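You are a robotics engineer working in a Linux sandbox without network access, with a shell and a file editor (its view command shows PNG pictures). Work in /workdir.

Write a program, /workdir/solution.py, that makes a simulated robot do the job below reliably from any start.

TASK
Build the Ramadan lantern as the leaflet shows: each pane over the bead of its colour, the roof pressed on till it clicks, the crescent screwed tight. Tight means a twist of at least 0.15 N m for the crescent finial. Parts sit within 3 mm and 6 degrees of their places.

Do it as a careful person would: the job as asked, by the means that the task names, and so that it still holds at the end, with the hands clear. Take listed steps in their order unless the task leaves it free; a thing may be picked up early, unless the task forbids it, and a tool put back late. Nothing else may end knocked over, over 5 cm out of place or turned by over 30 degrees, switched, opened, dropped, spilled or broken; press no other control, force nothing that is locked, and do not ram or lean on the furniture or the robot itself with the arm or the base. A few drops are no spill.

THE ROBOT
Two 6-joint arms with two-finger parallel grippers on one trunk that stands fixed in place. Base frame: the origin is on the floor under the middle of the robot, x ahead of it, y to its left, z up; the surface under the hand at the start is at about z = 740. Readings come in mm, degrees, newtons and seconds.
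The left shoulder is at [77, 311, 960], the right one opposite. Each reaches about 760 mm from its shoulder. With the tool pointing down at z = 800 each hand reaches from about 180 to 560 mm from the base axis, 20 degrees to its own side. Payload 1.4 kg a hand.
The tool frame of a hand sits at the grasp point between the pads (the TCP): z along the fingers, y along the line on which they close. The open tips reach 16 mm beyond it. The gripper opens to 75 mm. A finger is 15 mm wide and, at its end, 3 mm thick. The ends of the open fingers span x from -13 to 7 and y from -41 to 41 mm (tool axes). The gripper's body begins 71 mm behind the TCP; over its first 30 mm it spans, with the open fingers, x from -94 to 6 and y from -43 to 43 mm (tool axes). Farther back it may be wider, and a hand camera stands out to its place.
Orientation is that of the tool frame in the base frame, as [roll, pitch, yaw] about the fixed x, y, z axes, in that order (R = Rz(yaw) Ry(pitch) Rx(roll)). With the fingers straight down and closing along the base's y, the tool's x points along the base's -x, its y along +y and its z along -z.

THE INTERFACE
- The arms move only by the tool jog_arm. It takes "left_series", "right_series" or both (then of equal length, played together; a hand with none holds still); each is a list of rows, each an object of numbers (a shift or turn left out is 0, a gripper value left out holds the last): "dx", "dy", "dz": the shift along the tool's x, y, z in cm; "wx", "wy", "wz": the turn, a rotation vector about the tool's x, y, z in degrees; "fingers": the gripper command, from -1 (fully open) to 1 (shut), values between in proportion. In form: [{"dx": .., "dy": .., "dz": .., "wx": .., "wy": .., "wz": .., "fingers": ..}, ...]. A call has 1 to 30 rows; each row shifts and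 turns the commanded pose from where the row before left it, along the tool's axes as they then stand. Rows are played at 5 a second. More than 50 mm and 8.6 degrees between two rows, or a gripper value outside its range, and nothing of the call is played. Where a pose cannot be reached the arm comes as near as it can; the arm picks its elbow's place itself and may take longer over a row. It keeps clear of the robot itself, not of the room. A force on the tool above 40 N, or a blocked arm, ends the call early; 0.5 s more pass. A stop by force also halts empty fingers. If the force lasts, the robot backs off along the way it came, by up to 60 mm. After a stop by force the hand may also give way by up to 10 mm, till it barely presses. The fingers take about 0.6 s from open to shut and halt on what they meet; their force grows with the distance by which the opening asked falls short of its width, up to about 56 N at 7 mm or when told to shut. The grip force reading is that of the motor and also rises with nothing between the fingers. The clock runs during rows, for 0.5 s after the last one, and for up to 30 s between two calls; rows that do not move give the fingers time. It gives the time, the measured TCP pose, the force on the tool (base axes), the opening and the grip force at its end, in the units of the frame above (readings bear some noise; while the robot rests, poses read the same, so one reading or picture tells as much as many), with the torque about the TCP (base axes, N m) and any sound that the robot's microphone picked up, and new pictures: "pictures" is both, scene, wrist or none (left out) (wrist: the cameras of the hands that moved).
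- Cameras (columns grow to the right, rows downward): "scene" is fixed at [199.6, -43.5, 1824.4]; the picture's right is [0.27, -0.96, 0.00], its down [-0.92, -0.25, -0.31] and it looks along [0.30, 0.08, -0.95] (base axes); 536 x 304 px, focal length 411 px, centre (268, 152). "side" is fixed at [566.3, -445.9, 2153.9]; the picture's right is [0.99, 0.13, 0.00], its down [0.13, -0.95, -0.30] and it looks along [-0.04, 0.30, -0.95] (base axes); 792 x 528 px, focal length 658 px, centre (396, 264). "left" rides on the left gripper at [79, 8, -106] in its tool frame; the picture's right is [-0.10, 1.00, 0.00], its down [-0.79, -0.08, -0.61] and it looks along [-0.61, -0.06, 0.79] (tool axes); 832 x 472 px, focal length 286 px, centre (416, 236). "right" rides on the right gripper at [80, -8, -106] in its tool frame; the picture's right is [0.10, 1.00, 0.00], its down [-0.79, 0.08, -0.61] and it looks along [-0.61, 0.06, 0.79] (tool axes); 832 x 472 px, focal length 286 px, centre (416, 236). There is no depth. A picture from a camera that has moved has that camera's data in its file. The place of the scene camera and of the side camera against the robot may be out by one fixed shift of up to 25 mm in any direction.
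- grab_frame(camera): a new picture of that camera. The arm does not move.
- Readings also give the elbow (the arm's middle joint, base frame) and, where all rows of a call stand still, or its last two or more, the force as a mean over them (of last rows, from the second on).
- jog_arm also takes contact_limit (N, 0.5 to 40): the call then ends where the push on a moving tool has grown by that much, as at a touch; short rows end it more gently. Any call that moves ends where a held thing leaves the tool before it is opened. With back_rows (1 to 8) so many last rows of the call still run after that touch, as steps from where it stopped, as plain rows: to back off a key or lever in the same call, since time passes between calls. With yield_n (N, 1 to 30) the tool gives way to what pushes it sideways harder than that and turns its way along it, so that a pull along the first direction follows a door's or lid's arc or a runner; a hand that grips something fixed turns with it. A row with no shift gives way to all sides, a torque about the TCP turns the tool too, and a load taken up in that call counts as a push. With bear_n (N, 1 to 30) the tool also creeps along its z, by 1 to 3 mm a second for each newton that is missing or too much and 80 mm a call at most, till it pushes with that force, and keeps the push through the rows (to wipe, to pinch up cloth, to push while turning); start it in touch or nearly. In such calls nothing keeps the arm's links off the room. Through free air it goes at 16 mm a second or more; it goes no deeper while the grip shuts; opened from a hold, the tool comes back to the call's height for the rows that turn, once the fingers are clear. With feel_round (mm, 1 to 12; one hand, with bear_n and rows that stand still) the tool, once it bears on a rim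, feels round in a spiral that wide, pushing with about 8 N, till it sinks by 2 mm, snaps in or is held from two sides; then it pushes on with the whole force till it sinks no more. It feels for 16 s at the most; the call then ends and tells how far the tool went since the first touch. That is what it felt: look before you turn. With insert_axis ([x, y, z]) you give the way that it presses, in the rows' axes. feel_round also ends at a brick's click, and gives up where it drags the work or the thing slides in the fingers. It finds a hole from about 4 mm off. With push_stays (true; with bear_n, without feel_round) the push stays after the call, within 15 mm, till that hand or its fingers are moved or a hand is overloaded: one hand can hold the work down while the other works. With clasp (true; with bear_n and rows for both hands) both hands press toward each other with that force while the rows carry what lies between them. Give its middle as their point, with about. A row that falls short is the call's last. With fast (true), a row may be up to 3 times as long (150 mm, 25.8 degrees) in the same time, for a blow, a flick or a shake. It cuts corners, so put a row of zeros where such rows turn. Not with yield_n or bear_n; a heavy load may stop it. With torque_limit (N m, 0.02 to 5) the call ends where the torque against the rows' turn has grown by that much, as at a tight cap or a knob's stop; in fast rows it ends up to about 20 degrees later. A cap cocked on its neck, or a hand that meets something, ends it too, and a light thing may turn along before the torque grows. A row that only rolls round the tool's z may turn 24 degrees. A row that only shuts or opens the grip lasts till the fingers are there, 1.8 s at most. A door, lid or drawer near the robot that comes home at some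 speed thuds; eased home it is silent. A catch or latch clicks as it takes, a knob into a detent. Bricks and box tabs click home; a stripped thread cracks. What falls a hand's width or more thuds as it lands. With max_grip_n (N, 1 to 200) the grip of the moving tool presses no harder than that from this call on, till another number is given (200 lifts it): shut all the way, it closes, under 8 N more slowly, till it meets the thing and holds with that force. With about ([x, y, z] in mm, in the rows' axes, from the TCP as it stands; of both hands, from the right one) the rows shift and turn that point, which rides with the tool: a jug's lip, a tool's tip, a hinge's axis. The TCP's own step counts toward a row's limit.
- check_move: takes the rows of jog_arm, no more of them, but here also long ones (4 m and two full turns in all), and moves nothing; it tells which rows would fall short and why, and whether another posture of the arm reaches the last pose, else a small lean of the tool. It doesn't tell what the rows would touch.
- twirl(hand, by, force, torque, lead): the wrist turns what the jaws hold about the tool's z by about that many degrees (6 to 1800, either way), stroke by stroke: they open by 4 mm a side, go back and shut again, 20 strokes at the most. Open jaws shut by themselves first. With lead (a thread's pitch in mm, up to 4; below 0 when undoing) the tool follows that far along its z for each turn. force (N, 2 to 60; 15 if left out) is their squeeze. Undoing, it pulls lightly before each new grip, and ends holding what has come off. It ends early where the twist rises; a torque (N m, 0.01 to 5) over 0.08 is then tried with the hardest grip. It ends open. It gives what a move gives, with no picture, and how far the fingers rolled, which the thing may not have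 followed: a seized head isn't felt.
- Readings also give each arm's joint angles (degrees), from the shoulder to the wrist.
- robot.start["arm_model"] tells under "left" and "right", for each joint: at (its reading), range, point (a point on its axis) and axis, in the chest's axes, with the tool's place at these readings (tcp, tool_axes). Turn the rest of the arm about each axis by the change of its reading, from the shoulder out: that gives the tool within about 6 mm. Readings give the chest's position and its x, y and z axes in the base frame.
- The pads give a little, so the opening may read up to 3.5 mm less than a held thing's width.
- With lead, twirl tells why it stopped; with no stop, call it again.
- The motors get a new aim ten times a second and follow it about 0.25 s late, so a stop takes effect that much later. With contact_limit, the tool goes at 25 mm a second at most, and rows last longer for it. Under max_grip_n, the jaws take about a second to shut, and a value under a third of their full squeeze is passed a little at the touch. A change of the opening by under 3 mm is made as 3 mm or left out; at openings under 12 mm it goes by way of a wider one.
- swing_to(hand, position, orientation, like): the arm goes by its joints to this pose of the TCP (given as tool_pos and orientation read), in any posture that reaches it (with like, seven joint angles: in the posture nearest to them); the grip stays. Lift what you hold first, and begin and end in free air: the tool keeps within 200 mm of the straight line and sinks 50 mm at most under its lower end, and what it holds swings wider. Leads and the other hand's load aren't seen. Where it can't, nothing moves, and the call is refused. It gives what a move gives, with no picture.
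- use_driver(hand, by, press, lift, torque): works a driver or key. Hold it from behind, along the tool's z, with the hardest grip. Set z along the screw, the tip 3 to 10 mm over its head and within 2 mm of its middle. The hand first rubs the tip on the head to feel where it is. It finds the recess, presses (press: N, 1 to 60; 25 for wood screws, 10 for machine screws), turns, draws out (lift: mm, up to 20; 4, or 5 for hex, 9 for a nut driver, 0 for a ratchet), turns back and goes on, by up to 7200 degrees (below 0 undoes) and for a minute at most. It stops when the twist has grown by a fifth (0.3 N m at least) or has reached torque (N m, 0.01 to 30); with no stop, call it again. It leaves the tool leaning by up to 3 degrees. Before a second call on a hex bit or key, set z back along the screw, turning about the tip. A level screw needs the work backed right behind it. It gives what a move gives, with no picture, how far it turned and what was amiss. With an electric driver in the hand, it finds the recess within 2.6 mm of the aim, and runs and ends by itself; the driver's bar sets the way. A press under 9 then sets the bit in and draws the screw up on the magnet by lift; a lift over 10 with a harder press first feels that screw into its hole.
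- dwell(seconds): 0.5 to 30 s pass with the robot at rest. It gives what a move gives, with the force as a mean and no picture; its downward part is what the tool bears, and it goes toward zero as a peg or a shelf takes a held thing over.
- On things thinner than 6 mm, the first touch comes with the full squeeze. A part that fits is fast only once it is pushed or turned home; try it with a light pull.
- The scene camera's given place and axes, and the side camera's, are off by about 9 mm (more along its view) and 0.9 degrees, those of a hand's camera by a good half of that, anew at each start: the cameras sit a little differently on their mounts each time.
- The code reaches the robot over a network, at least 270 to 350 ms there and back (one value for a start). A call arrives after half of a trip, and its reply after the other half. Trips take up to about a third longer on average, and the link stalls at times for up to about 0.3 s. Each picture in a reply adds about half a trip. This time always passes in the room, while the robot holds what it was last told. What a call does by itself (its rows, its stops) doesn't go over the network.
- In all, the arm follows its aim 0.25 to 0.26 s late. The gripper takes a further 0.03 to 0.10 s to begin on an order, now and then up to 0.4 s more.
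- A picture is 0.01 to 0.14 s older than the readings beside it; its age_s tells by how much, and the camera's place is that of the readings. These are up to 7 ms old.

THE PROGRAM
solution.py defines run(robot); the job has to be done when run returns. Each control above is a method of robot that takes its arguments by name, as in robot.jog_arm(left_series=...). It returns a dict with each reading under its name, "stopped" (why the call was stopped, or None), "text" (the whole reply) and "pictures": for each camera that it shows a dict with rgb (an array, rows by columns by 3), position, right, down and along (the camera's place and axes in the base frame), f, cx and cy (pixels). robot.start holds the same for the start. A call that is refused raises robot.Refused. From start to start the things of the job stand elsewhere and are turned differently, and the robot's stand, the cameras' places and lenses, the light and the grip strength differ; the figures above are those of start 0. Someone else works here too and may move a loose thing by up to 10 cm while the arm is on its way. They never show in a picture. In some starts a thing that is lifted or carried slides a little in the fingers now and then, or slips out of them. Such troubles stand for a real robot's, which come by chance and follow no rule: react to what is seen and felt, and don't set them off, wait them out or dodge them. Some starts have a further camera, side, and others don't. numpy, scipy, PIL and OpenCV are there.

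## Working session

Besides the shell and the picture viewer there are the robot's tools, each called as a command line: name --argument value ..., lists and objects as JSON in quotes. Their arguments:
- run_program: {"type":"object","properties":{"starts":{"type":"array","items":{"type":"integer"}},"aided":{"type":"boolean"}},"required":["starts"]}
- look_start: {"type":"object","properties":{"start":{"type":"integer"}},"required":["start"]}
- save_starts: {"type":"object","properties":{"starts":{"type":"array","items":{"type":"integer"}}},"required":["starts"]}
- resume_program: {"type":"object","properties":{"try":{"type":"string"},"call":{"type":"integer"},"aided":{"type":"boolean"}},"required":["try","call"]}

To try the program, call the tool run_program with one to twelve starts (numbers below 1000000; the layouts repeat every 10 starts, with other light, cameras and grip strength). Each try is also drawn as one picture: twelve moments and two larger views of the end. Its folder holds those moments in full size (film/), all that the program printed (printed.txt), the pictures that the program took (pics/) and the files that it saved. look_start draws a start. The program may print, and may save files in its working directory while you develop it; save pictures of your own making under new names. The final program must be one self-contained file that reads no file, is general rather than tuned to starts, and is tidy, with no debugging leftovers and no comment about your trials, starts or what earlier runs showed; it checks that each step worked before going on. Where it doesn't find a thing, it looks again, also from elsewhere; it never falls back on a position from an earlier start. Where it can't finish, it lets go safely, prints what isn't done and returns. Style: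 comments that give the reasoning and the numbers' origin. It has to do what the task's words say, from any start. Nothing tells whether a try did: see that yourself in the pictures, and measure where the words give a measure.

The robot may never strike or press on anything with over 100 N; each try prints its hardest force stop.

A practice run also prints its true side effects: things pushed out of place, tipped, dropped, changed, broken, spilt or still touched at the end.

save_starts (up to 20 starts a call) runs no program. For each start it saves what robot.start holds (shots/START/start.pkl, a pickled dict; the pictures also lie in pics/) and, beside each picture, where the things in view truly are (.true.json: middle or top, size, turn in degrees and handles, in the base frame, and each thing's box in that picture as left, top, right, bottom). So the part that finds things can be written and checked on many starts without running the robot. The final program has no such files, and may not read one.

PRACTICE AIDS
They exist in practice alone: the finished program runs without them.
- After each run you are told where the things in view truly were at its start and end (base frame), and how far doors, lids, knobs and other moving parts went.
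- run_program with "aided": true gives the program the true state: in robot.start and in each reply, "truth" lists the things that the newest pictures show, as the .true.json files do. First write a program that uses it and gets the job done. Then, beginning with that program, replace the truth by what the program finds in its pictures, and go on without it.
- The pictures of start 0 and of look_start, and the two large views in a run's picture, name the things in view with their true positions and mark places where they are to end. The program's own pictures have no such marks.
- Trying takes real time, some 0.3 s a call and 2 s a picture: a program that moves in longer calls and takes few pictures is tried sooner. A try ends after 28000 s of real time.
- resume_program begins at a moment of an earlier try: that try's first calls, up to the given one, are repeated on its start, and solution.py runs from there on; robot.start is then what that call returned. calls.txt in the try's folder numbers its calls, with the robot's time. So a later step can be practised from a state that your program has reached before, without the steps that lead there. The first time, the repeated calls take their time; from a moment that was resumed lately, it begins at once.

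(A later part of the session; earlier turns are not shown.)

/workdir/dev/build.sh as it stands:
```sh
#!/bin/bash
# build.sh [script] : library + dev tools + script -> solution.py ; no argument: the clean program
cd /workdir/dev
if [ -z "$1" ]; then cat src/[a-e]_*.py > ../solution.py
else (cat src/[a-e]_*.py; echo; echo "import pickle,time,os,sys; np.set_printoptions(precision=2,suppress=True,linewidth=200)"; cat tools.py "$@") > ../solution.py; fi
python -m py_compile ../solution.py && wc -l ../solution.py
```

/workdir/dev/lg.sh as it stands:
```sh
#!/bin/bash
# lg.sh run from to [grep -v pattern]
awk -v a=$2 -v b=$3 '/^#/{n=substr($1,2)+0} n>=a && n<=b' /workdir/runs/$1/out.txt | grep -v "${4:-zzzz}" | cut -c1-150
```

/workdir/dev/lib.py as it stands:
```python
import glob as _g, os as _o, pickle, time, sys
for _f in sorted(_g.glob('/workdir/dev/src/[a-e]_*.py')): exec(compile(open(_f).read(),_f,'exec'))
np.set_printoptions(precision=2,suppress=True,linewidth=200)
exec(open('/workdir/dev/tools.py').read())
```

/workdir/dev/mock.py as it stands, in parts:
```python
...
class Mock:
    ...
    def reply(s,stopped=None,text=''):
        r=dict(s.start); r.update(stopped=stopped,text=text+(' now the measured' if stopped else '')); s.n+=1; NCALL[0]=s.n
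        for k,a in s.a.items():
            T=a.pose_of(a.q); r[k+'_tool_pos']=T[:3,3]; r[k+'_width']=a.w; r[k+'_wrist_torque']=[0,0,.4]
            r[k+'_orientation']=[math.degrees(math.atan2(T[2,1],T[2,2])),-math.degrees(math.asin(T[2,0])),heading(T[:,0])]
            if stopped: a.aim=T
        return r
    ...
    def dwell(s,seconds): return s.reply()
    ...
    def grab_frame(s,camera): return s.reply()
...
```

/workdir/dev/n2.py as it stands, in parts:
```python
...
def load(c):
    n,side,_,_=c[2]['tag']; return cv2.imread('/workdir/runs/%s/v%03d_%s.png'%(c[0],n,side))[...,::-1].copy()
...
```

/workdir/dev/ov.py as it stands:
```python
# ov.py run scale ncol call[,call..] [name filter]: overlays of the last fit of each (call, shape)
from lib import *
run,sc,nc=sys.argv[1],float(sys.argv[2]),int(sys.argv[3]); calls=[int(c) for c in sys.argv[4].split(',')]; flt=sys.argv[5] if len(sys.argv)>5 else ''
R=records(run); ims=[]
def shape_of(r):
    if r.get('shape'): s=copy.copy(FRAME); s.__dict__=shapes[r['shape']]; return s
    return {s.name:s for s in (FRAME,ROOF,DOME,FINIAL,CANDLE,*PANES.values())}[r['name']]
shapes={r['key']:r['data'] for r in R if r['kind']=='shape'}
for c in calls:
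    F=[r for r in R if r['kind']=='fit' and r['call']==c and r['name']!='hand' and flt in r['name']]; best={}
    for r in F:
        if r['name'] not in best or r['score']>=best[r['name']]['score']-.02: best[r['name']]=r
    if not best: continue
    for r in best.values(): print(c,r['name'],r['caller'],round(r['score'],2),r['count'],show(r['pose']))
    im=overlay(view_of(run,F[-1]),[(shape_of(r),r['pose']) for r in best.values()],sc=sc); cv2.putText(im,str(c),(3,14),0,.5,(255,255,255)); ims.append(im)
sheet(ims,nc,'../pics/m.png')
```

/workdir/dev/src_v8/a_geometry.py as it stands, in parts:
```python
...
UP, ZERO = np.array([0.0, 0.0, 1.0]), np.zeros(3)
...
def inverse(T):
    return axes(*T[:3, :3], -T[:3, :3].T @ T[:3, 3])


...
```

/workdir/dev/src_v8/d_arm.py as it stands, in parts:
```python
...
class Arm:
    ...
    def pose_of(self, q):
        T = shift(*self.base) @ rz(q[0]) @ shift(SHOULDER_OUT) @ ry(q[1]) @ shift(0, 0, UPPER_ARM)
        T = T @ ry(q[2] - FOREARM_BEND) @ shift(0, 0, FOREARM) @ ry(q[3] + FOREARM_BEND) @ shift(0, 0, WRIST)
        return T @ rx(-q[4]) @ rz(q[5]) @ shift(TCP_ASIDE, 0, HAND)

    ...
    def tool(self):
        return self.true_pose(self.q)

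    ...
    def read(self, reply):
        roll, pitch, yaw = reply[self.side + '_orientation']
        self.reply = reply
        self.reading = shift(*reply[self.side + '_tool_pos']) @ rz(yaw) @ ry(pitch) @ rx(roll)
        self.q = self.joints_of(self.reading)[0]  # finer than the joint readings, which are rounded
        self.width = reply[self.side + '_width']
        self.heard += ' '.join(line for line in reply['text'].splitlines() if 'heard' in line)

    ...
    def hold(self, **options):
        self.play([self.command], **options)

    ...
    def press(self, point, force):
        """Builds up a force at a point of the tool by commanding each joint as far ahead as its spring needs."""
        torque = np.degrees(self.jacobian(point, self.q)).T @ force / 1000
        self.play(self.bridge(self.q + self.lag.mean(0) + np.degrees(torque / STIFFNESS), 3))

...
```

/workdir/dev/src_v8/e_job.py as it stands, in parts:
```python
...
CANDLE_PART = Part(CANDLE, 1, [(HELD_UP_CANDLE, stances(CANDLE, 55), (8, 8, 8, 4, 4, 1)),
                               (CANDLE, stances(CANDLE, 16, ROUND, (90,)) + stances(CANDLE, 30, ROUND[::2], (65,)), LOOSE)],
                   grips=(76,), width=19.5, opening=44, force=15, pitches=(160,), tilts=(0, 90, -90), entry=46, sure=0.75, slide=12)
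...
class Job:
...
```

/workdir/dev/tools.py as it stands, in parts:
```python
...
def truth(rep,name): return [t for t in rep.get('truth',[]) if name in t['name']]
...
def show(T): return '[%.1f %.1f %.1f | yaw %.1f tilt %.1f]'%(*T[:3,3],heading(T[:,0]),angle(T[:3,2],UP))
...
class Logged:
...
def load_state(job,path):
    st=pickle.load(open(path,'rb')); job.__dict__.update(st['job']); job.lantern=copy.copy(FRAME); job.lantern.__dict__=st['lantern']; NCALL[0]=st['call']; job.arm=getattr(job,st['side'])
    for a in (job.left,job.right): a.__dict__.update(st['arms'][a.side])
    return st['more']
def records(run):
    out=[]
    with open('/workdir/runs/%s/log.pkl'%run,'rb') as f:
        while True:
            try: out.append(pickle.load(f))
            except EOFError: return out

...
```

View /workdir/pics/m.png

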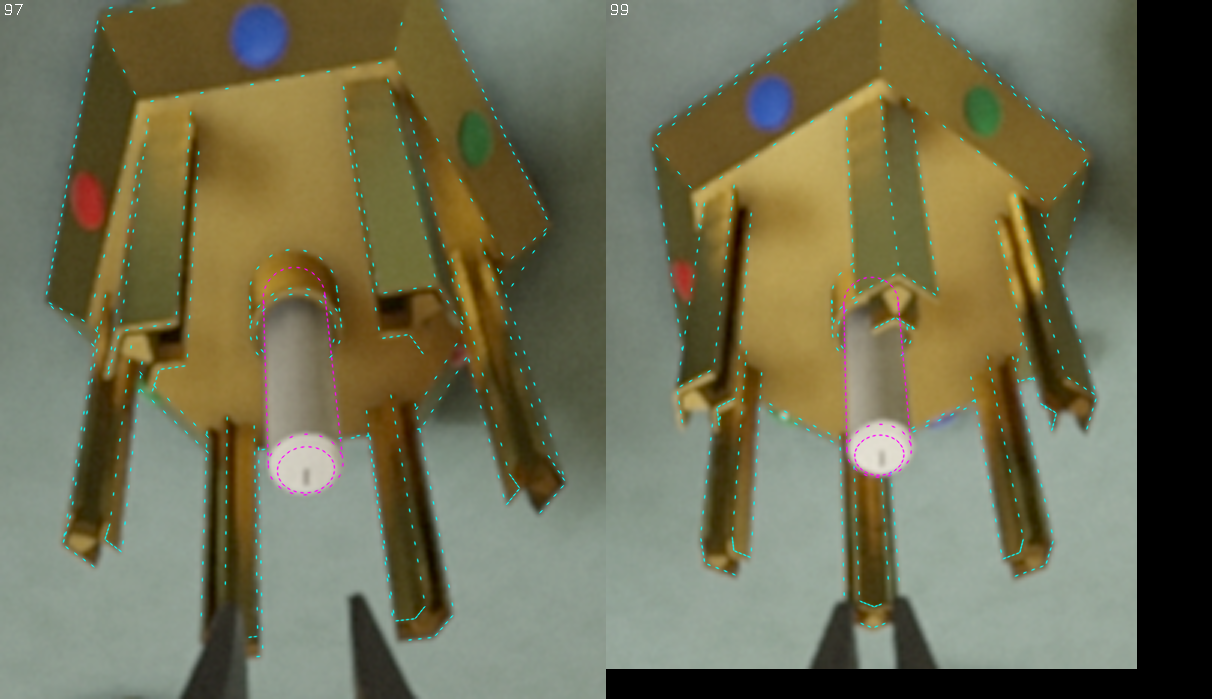

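```bash
cd /workdir/dev; sed -n 1,259p src/b_shapes.py
```

```text
# ---------------------------------------------------------------- shapes

GLASS = ('red', 'green', 'blue')  # in the leaflet's order
PAINTS = (*GLASS, 'brass', 'copper', 'wax')


class Shape:
    """A rigid thing: points along its edges, spots of known colour, and the convex solids that can hide them."""

    def __init__(self, name, height):
        self.name = name
        self.middle = np.array([0, 0, height / 2])
        self.marks = np.zeros((0, 5, 3))
        self.limbs = np.zeros((0, 7))  # radius, height, slope and tone of a turned surface
        self.spots = np.zeros((0, 4))  # a point on the surface and its place in PAINTS
        self.solids = []

    def mark(self, point, direction, facing=(ZERO, ZERO), tone=ZERO):
        """An edge point. It shows only from the side of both facing normals.

        tone, where it is known, is how the colour changes across the edge toward its right-hand side.
        """
        self.marks = np.r_[self.marks, [[point, unit(direction), tone, *facing]]]

    def line(self, a, b, count, T=np.eye(4)):
        a, b = apply(T, [a, b])
        for f in (np.arange(count) + 0.5) / count:
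            self.mark(a + f * (b - a), b - a)

    def circle(self, radius, z, count, T=np.eye(4)):
        for a in np.arange(count) * 360 / count:
            self.mark(apply(T @ rz(a), [radius, 0, z]), (T @ rz(a))[:3, 1])

    def plate_edge(self, point, outward, half, tone=ZERO):
        """A point on the outline of a plate in the x-z plane: its near corner, or the far one where the wall shows."""
        for face in (np.array([0, 1.0, 0]), np.array([0, -1.0, 0])):
            for wall in (1, -1):
                self.mark(point - wall * half * face, np.cross(outward, face), (face, wall * outward), tone)

    def paint(self, name, points, around=1):
        """Spots of one colour, repeated so many times round the axis."""
        for a in np.arange(around) * 360 / around:
            self.spots = np.r_[self.spots, np.c_[apply(rz(a), points), [PAINTS.index(name)] * len(points)]]

    def solid(self, corners, T=np.eye(4)):
        planes = ConvexHull(apply(T, corners)).equations
        self.solids.append(planes[np.unique(planes.round(3), axis=0, return_index=True)[1]])

    def box(self, xs, ys, zs):
        self.solid([(x, y, z) for x in xs for y in ys for z in zs])

    def turned(self, profile, count, tone=ZERO):
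        """A convex body of revolution from (radius, height) pairs; its outline depends on the eye."""
        for a, b in zip(np.array(profile, float), np.array(profile[1:], float)):
            along = [[*(a + f * (b - a)), *unit(b - a), *tone] for f in (np.arange(count) + 0.5) / count]
            self.limbs = np.r_[self.limbs, along]
        self.solid([apply(rz(a), [r, 0, z]) for a in range(0, 360, 20) for r, z in profile])

    def joined(self, other, T, edges):
        """This shape with another one fixed to it at T; a turned surface has to stand on the axis."""
        s = copy.copy(self)
        s.solids = self.solids + [planes @ inverse(T) for planes in other.solids]
        s.spots = np.r_[self.spots, np.c_[apply(T, other.spots[:, :3]), other.spots[:, 3]]]
        if edges:
            marks = other.marks.copy()
            marks[:, 0], marks[:, [1, 3, 4]] = apply(T, marks[:, 0]), marks[:, [1, 3, 4]] @ T[:3, :3].T
            s.marks, s.limbs = np.r_[s.marks, marks], np.r_[s.limbs, other.limbs + [0, T[2, 3], 0, 0, 0, 0, 0]]
        return s

    def points(self):
        """Points along all edges, and on the axis of the turned surfaces."""
        return np.r_[self.marks[:, 0], np.outer(self.limbs[:, 1], UP)]

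    def gaps(self, points):
        """About how far each point lies outside the solids."""
        return np.min([(points @ planes[:, :3].T + planes[:, 3]).max(1) for planes in self.solids], axis=0)

    def edges(self, eye):
        """Point, direction and tone of each edge point that faces an eye given in the thing's own axes."""
        facing = np.einsum('nkj,nj->nk', self.marks[:, 3:], eye - self.marks[:, 0]).min(1) >= 0
        found = [self.marks[facing, :3]]
        r, z, dr, dz = self.limbs.T[:4]
        grazing = (r + dr / dz * (eye[2] - z)) / max(norm(eye[:2]), 1e-6)
        r, z, dr, dz, tone, grazing = (v[abs(grazing) < 1] for v in (r, z, dr, dz, self.limbs[:, 4:], grazing))
        for side in (1, -1):
            a = math.atan2(eye[1], eye[0]) + side * np.arccos(grazing)
            c, s = np.cos(a), np.sin(a)
            found.append(np.c_[r * c, r * s, z, dr * c, dr * s, dz, -side * tone].reshape(-1, 3, 3))
        return np.concatenate(found)

    def hides(self, eye, points, grow):
        """Which points lie behind the solids, these being grown by so much."""
        hidden = np.zeros(len(points), bool)
        for planes in self.solids:
            rate = (points - eye) @ planes[:, :3].T + 1e-9
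            cross = (grow - planes[:, :3] @ eye - planes[:, 3]) / rate
            enter = np.where(rate < 0, cross, 0).max(1)
            hidden |= enter < np.minimum(np.where(rate > 0, cross, 1).min(1), 1)
        return hidden


# All sizes below were measured on the parts. Each part's origin is the middle of its underside.
# The six faces of the frame and of the roof look along y, turned by multiples of 60 degrees.
HEX = math.tan(math.pi / 6)  # half a side for each mm of apothem
FLOOR, POST_TOP, PANE_APOTHEM = 24.0, 128.0, 52.0
PANE_HEIGHT, CANDLE_HEIGHT, DOME_HEIGHT = 102.0, 86.0, 42.0
ROOF_STEP, STUD_TIP = 61.3, 112.0
# Heights in the lantern. The crescent's nut drops 8 onto the stud and is then screwed down by 6.
ROOF_SEAT, DOME_SEAT, FINIAL_START, FINIAL_SEAT, NUT_GRIP = 120.0, 176.0, 224.0, 218.0, 237.0
# Changes of colour in View.tones (brightness, redness, yellowness): onto brass, onto wax, and from brass onto glass.
BRASS_TONE, WAX_TONE = unit([0, 0.25, 1]), unit([1, 0, -0.5])
GLASS_TONES = {'red': unit([0, 1, -0.3]), 'green': unit([0, -1, -0.2]), 'blue': unit([0, -0.1, -1])}


def frame_shape():
    s = Shape('frame', POST_TOP)
    s.solid([apply(rz(60 * k), [a * HEX, a, z]) for k in range(6) for a, z in ((75, 0), (75, 6), (60, FLOOR))])
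    for k in range(6):
        face = rz(60 * k)
        for a, z, count in ((75, 0, 14), (75, 6, 14), (60, FLOOR, 10)):
            s.line([-a * HEX, a, z], [a * HEX, a, z], count, face)
        s.line([75 * HEX, 75, 6], [60 * HEX, 60, FLOOR], 4, face)
        s.line([57 * HEX, 57, FLOOR], [57 * HEX, 57, POST_TOP], 14, face)
        for side in (1, -1):
            # A post holds a pane between two lips, whose tops slope inward to lead it in.
            for back, groove in ((57, 54.5), (47, 49.5)):
                lip = ((back, FLOOR), (back, POST_TOP), (0.8 * back + 0.2 * groove, POST_TOP),
                       (groove, POST_TOP - 6), (groove, FLOOR))
                s.solid([(side * x, a, z) for a, z in lip for x in (21, a * HEX)], face)
                s.line([side * 21, back, FLOOR], [side * 21, back, POST_TOP], 14, face)
                s.line([side * 21, back, POST_TOP], [side * back * HEX, back, POST_TOP], 4, face)
            s.solid([(side * x, a, z) for a in (49.5, 54.5) for x, z in
                     ((26.5, FLOOR), (26.5, POST_TOP - 6), (a * HEX, FLOOR), (a * HEX, POST_TOP))], face)
    s.turned([(14.3, FLOOR), (14.3, 46)], 4)
    for radius, z in ((14.3, FLOOR), (14.3, 46), (12.4, 46)):
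        s.circle(radius, z, 16)
    s.paint('brass', [(-22, 68, 15), (22, 68, 15), (0, 32, FLOOR), (25, 57, 60), (-25, 57, 100)], 6)
    return s


def bead(colour):
    """The bead on the frame's slope under the first face."""
    s = Shape(colour + ' bead', 0)
    s.paint(colour, [(x, 74 + y, 19 - y) for x in (-2, 2) for y in (-1.5, 1.5)])
    return s


def roof_shape():
    s = Shape('roof', STUD_TIP)
    s.solid([apply(rz(60 * k), [a * HEX, a, z]) for k in range(6) for a, z in ((61, 0), (61, 10.7), (23.2, 38.7))])
    for k in range(6):
        face = rz(60 * k)
        for z in (0, 10.7):
            s.line([-61 * HEX, 61, z], [61 * HEX, 61, z], 16, face)
        s.line([61 * HEX, 61, 0], [61 * HEX, 61, 10.7], 2, face)
        s.line([61 * HEX, 61, 10.7], [23.2 * HEX, 23.2, 38.7], 12, face)
        for a, z, row in ((50.7, 18.5, (-14, 0, 14)), (41.8, 25.1, (-7, 7)), (33.8, 31.1, (0,))):
            for x in row:
                s.circle(1.7, 0, 4, face @ shift(x, a, z) @ rx(-36.5))
    for radius, low, high in ((23.1, 38.7, 56), (19, 56, ROOF_STEP)):
        s.turned([(radius, low), (radius, high)], 4)
        s.circle(radius, high, 24)
    s.turned([(2.4, ROOF_STEP), (2.4, STUD_TIP - 1)], 14)
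    s.paint('brass', [(-22, 56, 15), (22, 56, 15), (0, 28, 36), (0, 23.1, 48)], 6)
    return s


def dome_shape():
    s = Shape('dome', DOME_HEIGHT)
    s.turned([(23.8, 0), (26.9, 5), (27.7, 13), (28, 20.4), (24.2, 28), (17.6, 35), (8.8, DOME_HEIGHT)], 4)
    for radius, z, count in ((23.8, 0, 36), (28, 20.4, 40), (3.5, DOME_HEIGHT, 14)):
        s.circle(radius, z, count)
    s.paint('copper', [(27.7, 0, 12), (24.2, 0, 28), (14, 0, 38)], 10)
    return s


def finial_shape():
    s = Shape('finial', 54)
    s.turned([(12.2, 0), (12.2, 15)], 8)
    s.turned([(12.2, 15), (6.7, 20)], 3)
    s.turned([(6.7, 20), (2.9, 25)], 3)
    s.circle(12.2, 0, 28)
    s.circle(12.2, 15, 28)
    # The crescent is a plate in the x-z plane, bounded by an outer and an inner arc.
    for radius, z, reach, outward in ((16, 39.6, 130, 1), (12.15, 44.3, 100, -1)):
        for a in np.radians(np.linspace(-reach, reach, 22)):
            ray = np.array([math.sin(a), 0, -math.cos(a)])
            s.plate_edge(radius * ray + z * UP, outward * ray, 1.6)
    s.paint('brass', [(12.2, 0, 4), (12.2, 0, 11), (8, 0, 19)], 6)
    s.paint('brass', [(0, 0, 28), (6, 0, 29), (11, 0, 33)], 2)
    return s


def pane_shape(colour, hidden=0.0):
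    """A pane, 1 thick, in its brass rim, 3.5 wide and 3 thick; hidden is how much of its foot a rack covers."""
    s = Shape(colour + ' pane', PANE_HEIGHT)
    borders = [(np.array([x, 0, z]), unit([x, 0, 0])) for x in (-26, 26) for z in np.linspace(hidden + 6, 96, 18)]
    for z, outward in ((PANE_HEIGHT, UP), (0, -UP))[:1 if hidden else 2]:
        borders += [(np.array([x, 0, z]), outward) for x in np.linspace(-20, 20, 14)]
    for point, outward in borders:
        s.plate_edge(point, outward, 1.5, BRASS_TONE)
        for face in (np.array([0, 1.0, 0]), np.array([0, -1.0, 0])):
            for wall, depth in ((1, 1.5), (-1, 0.5)):  # the glass ends at the rim's corner, or at the foot of its wall
                s.mark(point - 3.5 * outward + depth * face, np.cross(outward, face), (face, wall * outward),
                       GLASS_TONES[colour])
    s.box((-26, 26), (-0.5, 0.5), (0, PANE_HEIGHT))
    s.paint(colour, [(x, 1, z) for x in (-17, 0, 17) for z in np.linspace(hidden + 10, 93, 5)], 2)
    return s


def candle_shape(hidden=0.0):
    s = Shape('candle', CANDLE_HEIGHT)
    s.turned([(10, hidden), (10, CANDLE_HEIGHT - 2)], 24, WAX_TONE)
    s.circle(10, CANDLE_HEIGHT - 2, 16)
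    s.circle(7.6, CANDLE_HEIGHT, 24)
    s.paint('wax', [(10, 0, z) for z in np.linspace(hidden + 8, 78, 5)], 6)
    if not hidden:
        s.circle(10, 0, 24)
    return s


def wick_shape():
    s = Shape('wick', CANDLE_HEIGHT)
    s.turned([(0.8, CANDLE_HEIGHT + 1), (0.8, CANDLE_HEIGHT + 6)], 12)
    s.solids = candle_shape().solids
    return s


def hand_shape(width):
    """The fingers' outlines as the hand's own camera sees them, and what of the hand blocks its view."""
    s = Shape('hand', 0)
    outline = ((-37.3, 0, -30), (-7.6, 0, 14.2), (5.6, 0, 15), (5.6, 2.7, 15), (8.1, 5.9, -14.8), (9.8, 18.7, -50))
    for side in (1, -1):
        finger = np.diag([1.0, side, 1, 1]) @ shift(0, width / 2)
        for a, b, count in zip(outline, outline[1:], (14, 4, 2, 10, 12)):
            s.line(a, b, count, finger)
        s.solid([*outline, (-7.6, 2.7, 14.2), (-64, 0, -70), (11, 0, -70), (11, 22, -70)], finger)
    s.box((-94, 12), (-60, 60), (-170, -64))
    return s


def body_shape():
    """What stands behind the fingers: the gripper's body as the task gives it, the wrist, and the camera on its rod."""
    s = Shape('body', 0)
    s.box((-94, 8), (-45, 45), (-101, -71))
    s.box((-80, -10), (-35, 35), (-220, -101))
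    s.box((-10, 80), (-14, 14), (-135, -105))
    s.box((66, 104), (-24, 24), (-135, -92))
    s.line([-94, 0, -71], [104, 0, -106], 12)
    return s


BODY = body_shape()
FRAME, ROOF, DOME, FINIAL = frame_shape(), roof_shape(), dome_shape(), finial_shape()
CANDLE, HELD_UP_CANDLE, WICK = candle_shape(), candle_shape(20), wick_shape()
PANES = {colour: pane_shape(colour) for colour in GLASS}
RACKED_PANES = {colour: pane_shape(colour, 20) for colour in GLASS}
```

```bash
cd /workdir/dev; cat x_res.py x_full.py; sed -n 92,200p tools.py; sed -n 90,100p ../runs/038_start3015/calls.txt | cut -c1-150
```

```text
def RESUME(R):
    job=Job(R); more=load_state(job,STATE)
    P={p.shape.name:p for p in (CANDLE_PART,ROOF_PART,DOME_PART,FINIAL_PART,*PANE_PARTS.values())}
    rest=[(ROOF_PART,[shift(0,0,ROOF_SEAT)]),(DOME_PART,[shift(0,0,DOME_SEAT)]),(FINIAL_PART,[shift(0,0,FINIAL_START)])]
    found=more.get('found')
    if 'screw' not in STATE:
        k=int(STATE[-5])
        for part,seats in (rest[k-7:] if k>=7 else [(P[more['part']],more['seats'])]):
            while seats: found=job.mount(part,seats)
    if 'screw' in STATE or k>=7: job.screw_tight()
    job.park(); print('done')
_run=run
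def run(robot):
    instrument(); watch_paths(); R=Logged(robot); m0=Job.mount; s0=Job.screw_tight; n=[0]
    def mount(job,part,seats):
        save_state(job,'%d'%n[0],seats=seats,part=part.shape.name); n[0]+=1; t=time.time(); c=time.process_time(); log('=====',part.shape.name); r=m0(job,part,seats); log('took',time.time()-t,time.process_time()-c,job.arm.reply['time']); return r
    def screw(job):
        save_state(job,'screw'); return s0(job)
    Job.mount=mount; Job.screw_tight=screw
    so=sys.stdout; sys.stdout=open('out.txt','w')
    try: (RESUME if 'RESUME' in globals() else _run)(R)
    except Exception:
        import traceback; traceback.print_exc(file=sys.stdout)
    finally:
        sys.stdout.close(); sys.stdout=so
        print(''.join([l[:160] for l in open('out.txt') if not l.startswith('#') or 'STOP' in l or 'reach' in l or 'EVENT' in l][-6:]))
        job=arm.__dict__.get('job')
        if job is not None and job.frame is not None and len(path)>30 and 'torque_limit' not in k and len(path)<40:
            g=[job.gap(arm.true_pose(q),arm.points()) for q in [arm.q,*path]]
            if min(g)<min(g[0],g[-1],8)-2: log('NEAR',min(g),int(np.argmin(g)),g[0],g[-1])
        return f0(arm,path,*a,**k)
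    Job.__init__=init; Arm.follow=follow
90 200.2 s jog_arm
91 201.4 s jog_arm
92 201.7 s grab_frame
93 205.1 s jog_arm
94 206.3 s jog_arm
95 207.5 s jog_arm
96 208.7 s jog_arm
97 210.4 s jog_arm
98 212.7 s dwell
99 214.3 s jog_arm
100 218.4 s jog_arm
```

```bash
cd /workdir/dev; python - <<'E'
from lib import *
R=records('038_start3015'); p=[r for r in R if r['kind']=='play' and r['call']==96][0]
f=[r for r in R if r['kind']=='fit' and r['call']==92 and r['name']=='candle'][-1]
pickle.dump(dict(p=p,held=inverse(f['tag'][3])@f['pose']),open('/workdir/dev/jam.pkl','wb')); print(p['command']-p['q'])
E
cat > x_jam.py <<'E'
def run(robot):
    R=Logged(robot); job=Job(R); load_state(job,'/workdir/runs/038_start3015/state_0.pkl'); d=pickle.load(open('/workdir/dev/jam.pkl','rb'))
    arm=job.arm=job.left; arm.read(robot.start); arm.aim=arm.pose_of(d['p']['command']); arm.lag=d['p']['lag']; arm.part=CANDLE_PART; arm.held=arm.gripped=d['held']
    def tr(what):
        r=R.grab_frame(camera='left'); c=truth(r,'candle')[0]; f=truth(r,'frame')[0]
        print(what,'candle',c['centre'],c.get('tilt'),c.get('yaw'),{k:v for k,v in c.items() if k not in('name','centre','box','tilt','yaw')},'frame',f['centre'],'est',show(arm.tool@arm.held),arm.width,arm.reply['left_ft_force'])
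    tr('start'); foot=arm.held[:3,3]
    for F in (3,6,9):
        arm.press(foot,-F*UP); tr('press%d'%F)
    arm.press(foot,ZERO); tr('rest')
    arm.part=None; arm.hold(width=25); R.dwell(seconds=1); tr('loose')
    arm.hold(width=44); tr('open')
E
./build.sh x_jam.py
```

```text
[-0.16  1.83 -0.14 -2.84  0.98  0.06]
2074 ../solution.py
```

resume_program --try "038_start3015" --call 96 --aided true

```text
start 3015: the program ran to its end; ended at 222 s after 14 calls; force stops 0; side effects: none; picture: runs/039_start3015/film.png
truly, at the start (base frame, mm): lantern frame middle [521.0, -134.0, 804.0], turned -140.0 degrees; tall wax candle middle [452.0, 175.0, 795.0], turned -91.0 degrees; red pane middle [517.0, 174.0, 803.0], turned -91.0 degrees; green pane middle [518.0, 250.0, 803.0], turned -91.0 degrees; blue pane middle [516.0, 98.0, 803.0], turned -91.0 degrees; red pane middle [591.0, 249.0, 803.0], turned -91.0 degrees; green pane middle [589.0, 97.0, 803.0], turned -91.0 degrees; blue pane middle [590.0, 173.0, 803.0], turned -91.0 degrees; copper dome middle [596.0, -596.0, 768.0], turned 47.0 degrees; lantern roof middle [465.0, -392.0, 808.0], turned 127.0 degrees; crescent finial middle [426.0, -553.0, 749.0], turned -10.0 degrees; roof board middle [535.0, -450.0, 746.0], turned -90.0 degrees; pane board middle [522.0, 174.0, 756.0], turned -91.0 degrees
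truly, at the end (base frame, mm): lantern frame middle [320.0, 13.0, 804.0], turned -142.0 degrees; tall wax candle middle [320.0, 13.0, 807.0], turned -131.0 degrees; red pane middle [517.0, 174.0, 803.0], turned -91.0 degrees; green pane middle [518.0, 250.0, 803.0], turned -91.0 degrees; blue pane middle [516.0, 98.0, 803.0], turned -91.0 degrees; red pane middle [591.0, 249.0, 803.0], turned -91.0 degrees; green pane middle [589.0, 97.0, 803.0], turned -91.0 degrees; blue pane middle [590.0, 173.0, 803.0], turned -91.0 degrees; copper dome middle [596.0, -596.0, 768.0], turned 47.0 degrees; lantern roof middle [465.0, -392.0, 808.0], turned 127.0 degrees; crescent finial middle [426.0, -553.0, 749.0], turned -10.0 degrees; pane board middle [522.0, 174.0, 756.0], turned -91.0 degrees; roof board middle [535.0, -450.0, 746.0], turned -90.0 degrees
start candle [324.0, 8.0, 815.0] 10 -131.0 {'size': [20.0, 20.0, 86.0], 'foot_top_z': [771.0, 860.0]} frame [320.0, 13.0, 804.0] est [323.5 19.6 779.2 | yaw -36.6 tilt 0.5] 19.2 [-2.1, 1.1, 3.8]
press3 candle [324.0, 8.0, 815.0] 10 -131.0 {'size': [20.0, 20.0, 86.0], 'foot_top_z': [771.0, 860.0]} frame [320.0, 13.0, 804.0] est [322.6 19.7 779.1 | yaw -36.7 tilt 0.7] 19.2 [-0.4, 0.5, 1.5]
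press6 candle [324.0, 8.0, 815.0] 10 -131.0 {'size': [20.0, 20.0, 86.0], 'foot_top_z': [771.0, 860.0]} frame [320.0, 13.0, 804.0] est [322.3 19.8 778.6 | yaw -36.7 tilt 0.7] 19.2 [-0.9, 0.1, 5.4]
press9 candle [324.0, 8.0, 815.0] 10 -131.0 {'size': [20.0, 20.0, 86.0], 'foot_top_z': [770.0, 859.0]} frame [320.0, 13.0, 804.0] est [322.1 20.0 778.2 | yaw -36.6 tilt 0.9] 19.2 [0.4, -0.6, 8.1]
rest candle [324.0, 9.0, 815.0] 10 -131.0 {'size': [20.0, 20.0, 86.0], 'foot_top_z': [770.0, 859.0]} frame [320.0, 13.0, 804.0] est [322.6 20.3 779.2 | yaw -36.6 tilt 0.9] 19.2 [-1.4, -0.2, 1.0]
loose candle [320.0, 13.0, 807.0] 0 -131.0 {'size': [20.0, 20.0, 86.0], 'foot_top_z': [764.0, 850.0]} frame [320.0, 13.0, 804.0] est [322.7 20.4 779.1 | yaw -36.6 tilt 0.9] 25.2 [-1.6, 1.1, -0.2]
open candle [320.0, 13.0, 807.0] 0 -131.0 {'size': [20.0, 20.0, 86.0], 'foot_top_z': [764.0, 850.0]} frame [320.0, 13.0, 804.0] est [324.8 19.7 779.7 | yaw -36.5 tilt 0.9] 44.2 [-1.6, 1.5, 0.0]
```

```bash
cd /workdir/dev; python ov.py 038_start3015 3.5 4 27,36,41,100 candle; ./lg.sh 038_start3015 100 135 | grep -v "lantern\|follow" | cut -c1-120
```

```text
27 candle <genexpr> 0.82 88 [445.8 188.8 756.4 | yaw 0.0 tilt 1.4]
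36 candle fit 0.71 82 [317.7 20.0 809.8 | yaw -37.7 tilt 6.6]
41 candle fit 0.77 80 [321.2 22.6 790.7 | yaw -37.2 tilt 1.4]
100 candle fit 0.81 83 [321.1 18.1 802.7 | yaw 22.9 tilt 1.5]
#100 held 0.81 83 True [ 0.28 -0.23 -0.06 -0.28  0.69  0.19]
#100 enter 14.88 [-2.09 -2.77 36.88  0.39  1.19  0.36]
#101 held 0.78 83 True [ 0.28 -0.15 -0.04 -0.25  0.77  0.18]
#101 enter 5.76 [ 0.86 -1.69 27.76 -0.16  0.08 -0.17]
#106 sunk 13.05 [0.39 0.08 4.05]
#107 held 0.79 82 True [ 0.14 -0.1   0.06 -0.22  1.01  0.16]
#107 enter 4.74 [ 0.44 -0.13 26.74  0.31  0.01 -0.29]
#108 held 0.79 81 True [ 0.1  -0.08  0.08 -0.21  1.07  0.16]
#108 enter 9.43 [-0.67  0.5  31.43 -0.23  0.14 -0.07]
#118 sunk 0.78 [-1.34  1.29 -8.24]
#119 held 0.75 80 True [-0.3  -0.17  0.2  -0.17 -0.85  0.12]
#119 enter -7.39 [-0.34 -0.12 14.61  2.21  0.48 -0.04]
#123 down 13.09 [-0.81 -0.56 13.09  0.05  0.43 -0.44]
candle: it stuck on its way down; trying again
#126 turn 17.9 0
#127 held 0.64 82 True [ 0.83 -0.01 -0.7  -0.12 -0.04  0.06]
#127 enter 17.65 [-1.49  3.27 39.65 -0.11  0.25  0.02]
#128 held 0.67 82 True [ 0.42  0.02 -0.28 -0.04  0.16  0.01]
#128 enter 5.7 [ 0.83  3.34 27.7  -0.02  0.42  0.18]
```

View /workdir/pics/m.png

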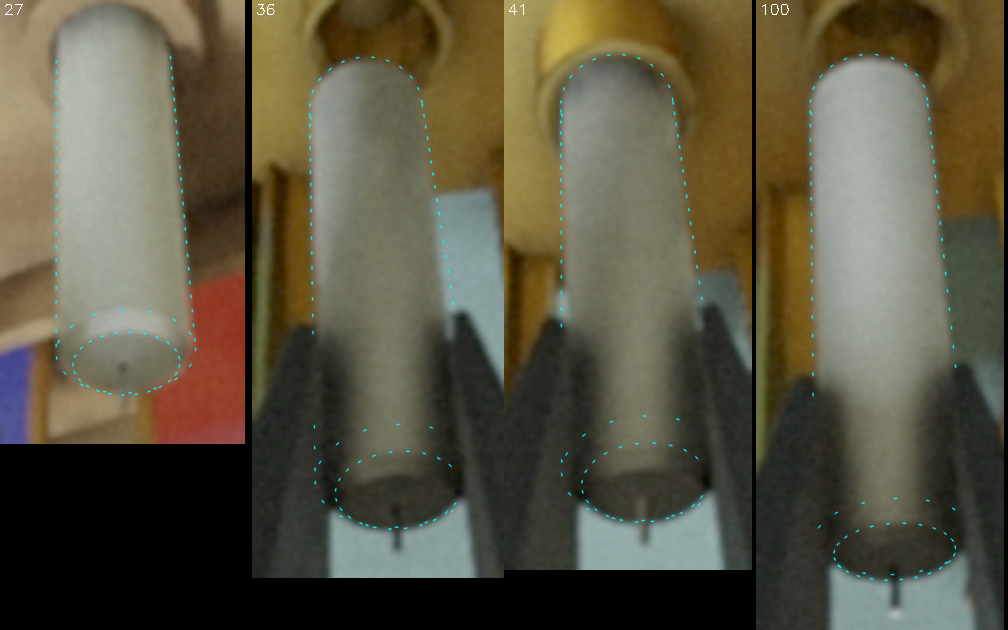

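```bash
cd /workdir/dev; cat > n4.py <<'E'
import re,glob,collections,numpy as np
S=collections.defaultdict(list)
num=lambda s:[float(x) for x in re.findall(r'-?\d+\.?\d*(?:e-?\d+)?',s)]
for f in sorted(glob.glob('../runs/0[23]*/out.txt')):
    run=f.split('/')[2]
    if run<'027' or run=='038_start3015': continue
    part=None; dropped=False
    for l in open(f):
        m=re.match(r'#\d+ (\S+) (.*)',l)
        if not m: continue
        k,v=m.groups()
        if k=='=====': part=v.split()[-1]; dropped=False; continue
        if k=='STATE' and 'screw' in v: part='screw'; dropped=False
        if k=='DROP': dropped=True
        if dropped or part is None: continue
        x=num(v)
        if k=='grip': S[part,'grip x'].append((x[1],run)); S[part,'grip z'].append((x[3],run)); S[part,'width'].append((x[0],run))
        if k=='down': S[part,'down'].append((x[0],run)); S[part,'down xy'].append((np.hypot(*x[1:3]),run))
        if k=='inspect' and len(x)>6: S[part,'insp score'].append((x[0],run)); S[part,'insp rise'].append((x[5],run)); S[part,'insp share'].append((x[2],run))
        if k=='held': S[part,'held'].append((x[0],run))
        if k=='follow' and x[1]>=100: S[part,'follow'].append((x[0],run))
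        if k=='follow' and x[1]<100: S[part,'follow<100'].append((x[0],run))
        if k=='lantern' and len(x)>3: S[part,'lantern'].append((x[0],run))
        if k=='spot' and len(x)>3: S[part,'spot'].append((x[0],run))
for k in sorted(S):
    v=sorted(S[k]); a=np.array([x for x,_ in v]); print('%-7s %-11s n%4d'%(*k,len(a)),np.round(np.percentile(a,[0,2,10,50,90,98,100]),2),v[0][1],v[-1][1])
E
python n4.py
```

```text
candle  down        n  41 [0.77 0.79 1.06 1.78 3.54 7.41 9.6 ] 038_start2006 032_start149
candle  down xy     n  41 [0.03 0.12 0.25 0.63 1.09 2.6  7.12] 033_start146 032_start149
candle  follow      n 240 [0.35 0.67 0.73 0.83 0.92 0.94 0.95] 032_start141 036_start3001
candle  grip x      n  51 [-0.95 -0.84 -0.56 19.1  19.2  19.4  19.4 ] 038_start162 033_start142
candle  grip z      n  51 [-1.27 -1.06 -0.57 -0.18  0.5   1.35 40.61] 028_start131 028_start134
candle  held        n 236 [0.5  0.55 0.66 0.79 0.87 0.89 0.92] 032_start149 032_start147
candle  insp rise   n  42 [-1.33 -1.11  0.3   2.2   3.2   4.76  4.76] 032_start140 038_start2006
candle  insp score  n  42 [0.6  0.66 0.71 0.82 0.94 0.95 0.97] 038_start2006 027_start127
candle  insp share  n  42 [0.75 0.75 0.75 0.97 1.   1.   1.  ] 027_start123 038_start3010
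candle  lantern     n  56 [0.4  0.42 0.69 0.82 0.91 0.92 0.93] 032_start141 036_start3004
candle  spot        n 368 [0.19 0.34 0.55 0.83 0.98 0.99 1.  ] 028_start134 032_start150
candle  width       n  51 [-2.35 -1.73 -0.92  0.36 19.2  19.2  81.44] 033_start149 028_start134
dome    down        n  25 [-1.35 -1.14 -0.61 -0.28  0.47  2.22  3.64] 036_start3004 033_start145
dome    down xy     n  25 [0.06 0.07 0.32 0.64 1.48 1.79 1.99] 033_start146 038_start3010
dome    follow      n  74 [0.77 0.8  0.84 0.9  0.93 0.94 0.94] 033_start146 038_start160
dome    grip x      n  29 [-2.83 -1.86 -0.66  0.69 55.24 55.44 55.5 ] 038_start160 033_start142
dome    grip z      n  29 [-1.22 -1.21 -1.08  0.27  1.17  2.25  2.72] 038_start3010 038_start162
dome    held        n  77 [0.82 0.83 0.86 0.92 0.95 0.96 0.97] 033_start145 036_start3004
dome    insp rise   n  25 [-1.67 -1.5  -1.21 -0.74 -0.41 -0.19 -0.19] 036_start3000 033_start142
dome    insp score  n  25 [0.72 0.74 0.8  0.88 0.91 0.96 0.97] 038_start2003 033_start141
dome    insp share  n  25 [0.5  0.5  0.5  0.58 0.68 0.68 0.68] 027_start121 038_start3010
dome    lantern     n  27 [0.77 0.78 0.82 0.9  0.95 0.97 0.97] 038_start2003 038_start3012
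dome    spot        n 130 [0.   0.74 0.85 0.91 0.96 0.97 0.99] 033_start149 038_start3012
dome    width       n  29 [-1.   -0.87 -0.48 53.9  55.12 55.44 55.5 ] 027_start127 038_start167
finial  down        n  25 [-2.32 -1.68 -0.81  0.31  0.79  2.16  3.  ] 036_start3001 027_start123
finial  down xy     n  25 [0.24 0.29 0.42 0.91 1.86 3.58 3.95] 038_start167 027_start123
finial  follow      n 104 [0.26 0.42 0.73 0.8  0.87 0.89 0.89] 027_start121 027_start123
finial  follow<100  n  64 [0.   0.   0.   0.6  0.91 0.98 0.98] 027_start127 038_start167
finial  grip x      n  31 [-1.74 -1.69 -0.45  9.17 24.2  24.38 24.5 ] 036_start3001 027_start127
finial  grip z      n  31 [-2.61 -1.97 -0.97  3.25  9.36 11.83 13.08] 033_start149 036_start3000
finial  held        n 262 [0.59 0.64 0.69 0.82 0.91 0.92 0.93] 027_start127 033_start145
finial  insp rise   n  27 [-7.43 -3.84 -0.37  0.63  1.43 13.13 24.98] 027_start127 027_start127
finial  insp score  n  27 [0.19 0.21 0.57 0.84 0.89 0.91 0.92] 027_start127 033_start145
finial  insp share  n  27 [0.   0.   0.45 0.82 0.88 0.88 0.88] 027_start127 038_start160
finial  lantern     n  92 [0.62 0.68 0.77 0.86 0.94 0.94 0.97] 027_start127 033_start142
finial  spot        n 134 [0.21 0.51 0.77 0.89 0.94 0.95 0.96] 027_start127 036_start3004
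finial  width       n  31 [-0.31 -0.12  0.14 10.75 24.3  24.44 24.5 ] 033_start142 036_start153
pane    down        n 210 [-3.03 -2.46 -1.42 -0.12  0.67  0.75  2.39] 032_start148 027_start125
pane    down xy     n 210 [0.09 0.24 0.49 1.36 2.65 3.3  7.74] 032_start143 032_start145
pane    follow      n 702 [0.34 0.73 0.76 0.85 0.93 0.95 0.97] 032_start141 032_start150
pane    follow<100  n  13 [0.76 0.77 0.8  0.87 0.92 0.93 0.93] 038_start2006 036_start4005
pane    grip x      n 273 [-20.91  -2.78  -0.99  51.1   51.4   51.5   51.6 ] 038_start2006 033_start146
pane    grip z      n 273 [-1.821e+01 -2.260e+00 -1.130e+00 -2.000e-02  1.160e+00  1.814e+01
  2.429e+01] 038_start2006 036_start3004
pane    held        n 809 [0.15 0.55 0.67 0.87 0.96 0.98 1.  ] 036_start3000 036_start153
pane    insp rise   n 213 [-2.99 -2.04 -1.54  0.13  1.38  3.36 23.66] 033_start145 032_start145
pane    insp score  n 213 [0.17 0.58 0.74 0.86 0.99 1.   1.  ] 032_start145 038_start3012
pane    insp share  n 213 [0.   0.35 0.74 1.   1.   1.   1.  ] 032_start145 038_start3012
pane    lantern     n 393 [0.43 0.7  0.75 0.85 0.92 0.94 0.95] 032_start141 038_start167
pane    spot        n1484 [0.   0.   0.57 0.92 0.99 1.   1.  ] 032_start146 038_start3011
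pane    width       n 273 [-5.43 -3.59 -1.38  0.44 51.4  51.5  51.8 ] 027_start120 038_start3012
roof    down        n  38 [2.76 2.76 2.88 3.52 4.95 5.87 6.43] 027_start122 032_start148
roof    down xy     n  38 [0.07 0.1  0.16 0.43 1.09 1.62 1.76] 033_start146 036_start3000
roof    follow      n  13 [0.42 0.44 0.57 0.89 0.94 0.94 0.94] 027_start122 038_start2006
roof    follow<100  n 152 [0.32 0.39 0.53 0.89 0.97 0.99 1.  ] 038_start2006 032_start143
roof    grip x      n  46 [-2.29 -1.96 -1.01 24.62 46.8  47.11 47.2 ] 038_start162 033_start149
roof    grip z      n  46 [-2.16 -1.58 -0.68 -0.08  0.67  0.92  1.05] 036_start3001 027_start120
roof    held        n 280 [0.4  0.5  0.59 0.89 0.95 0.96 0.97] 038_start2006 038_start3011
roof    insp rise   n  31 [-10.14  -9.26  -3.17   0.38   0.81   1.18   1.26] 036_start3002 038_start3010
roof    insp score  n  31 [0.38 0.4  0.45 0.87 0.92 0.93 0.94] 038_start2006 027_start120
roof    insp share  n  31 [0.1  0.1  0.14 0.53 0.69 0.69 0.69] 036_start3002 038_start167
roof    lantern     n 211 [0.32 0.38 0.48 0.83 0.93 0.98 1.  ] 032_start150 032_start144
roof    spot        n 577 [0.   0.   0.22 0.47 0.94 0.96 0.98] 032_start134 033_start145
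roof    width       n  46 [-2.54 -1.86 -0.54 18.7  46.9  47.   47.  ] 027_start120 038_start3011
screw   follow      n  18 [0.73 0.73 0.76 0.83 0.89 0.92 0.93] 038_start160 036_start153
screw   follow<100  n   2 [0.77 0.77 0.78 0.8  0.82 0.82 0.82] 033_start149 033_start141
screw   insp rise   n  56 [-0.53 -0.28  0.2   6.24  6.76  7.22  7.56] 038_start162 033_start134
screw   insp score  n  56 [0.69 0.71 0.74 0.85 0.9  0.92 0.97] 027_start121 036_start153
screw   insp share  n  56 [0.41 0.48 0.74 0.82 0.88 0.94 0.94] 038_start160 033_start149
screw   lantern     n  58 [0.75 0.76 0.79 0.86 0.94 0.95 0.96] 033_start146 033_start142
```

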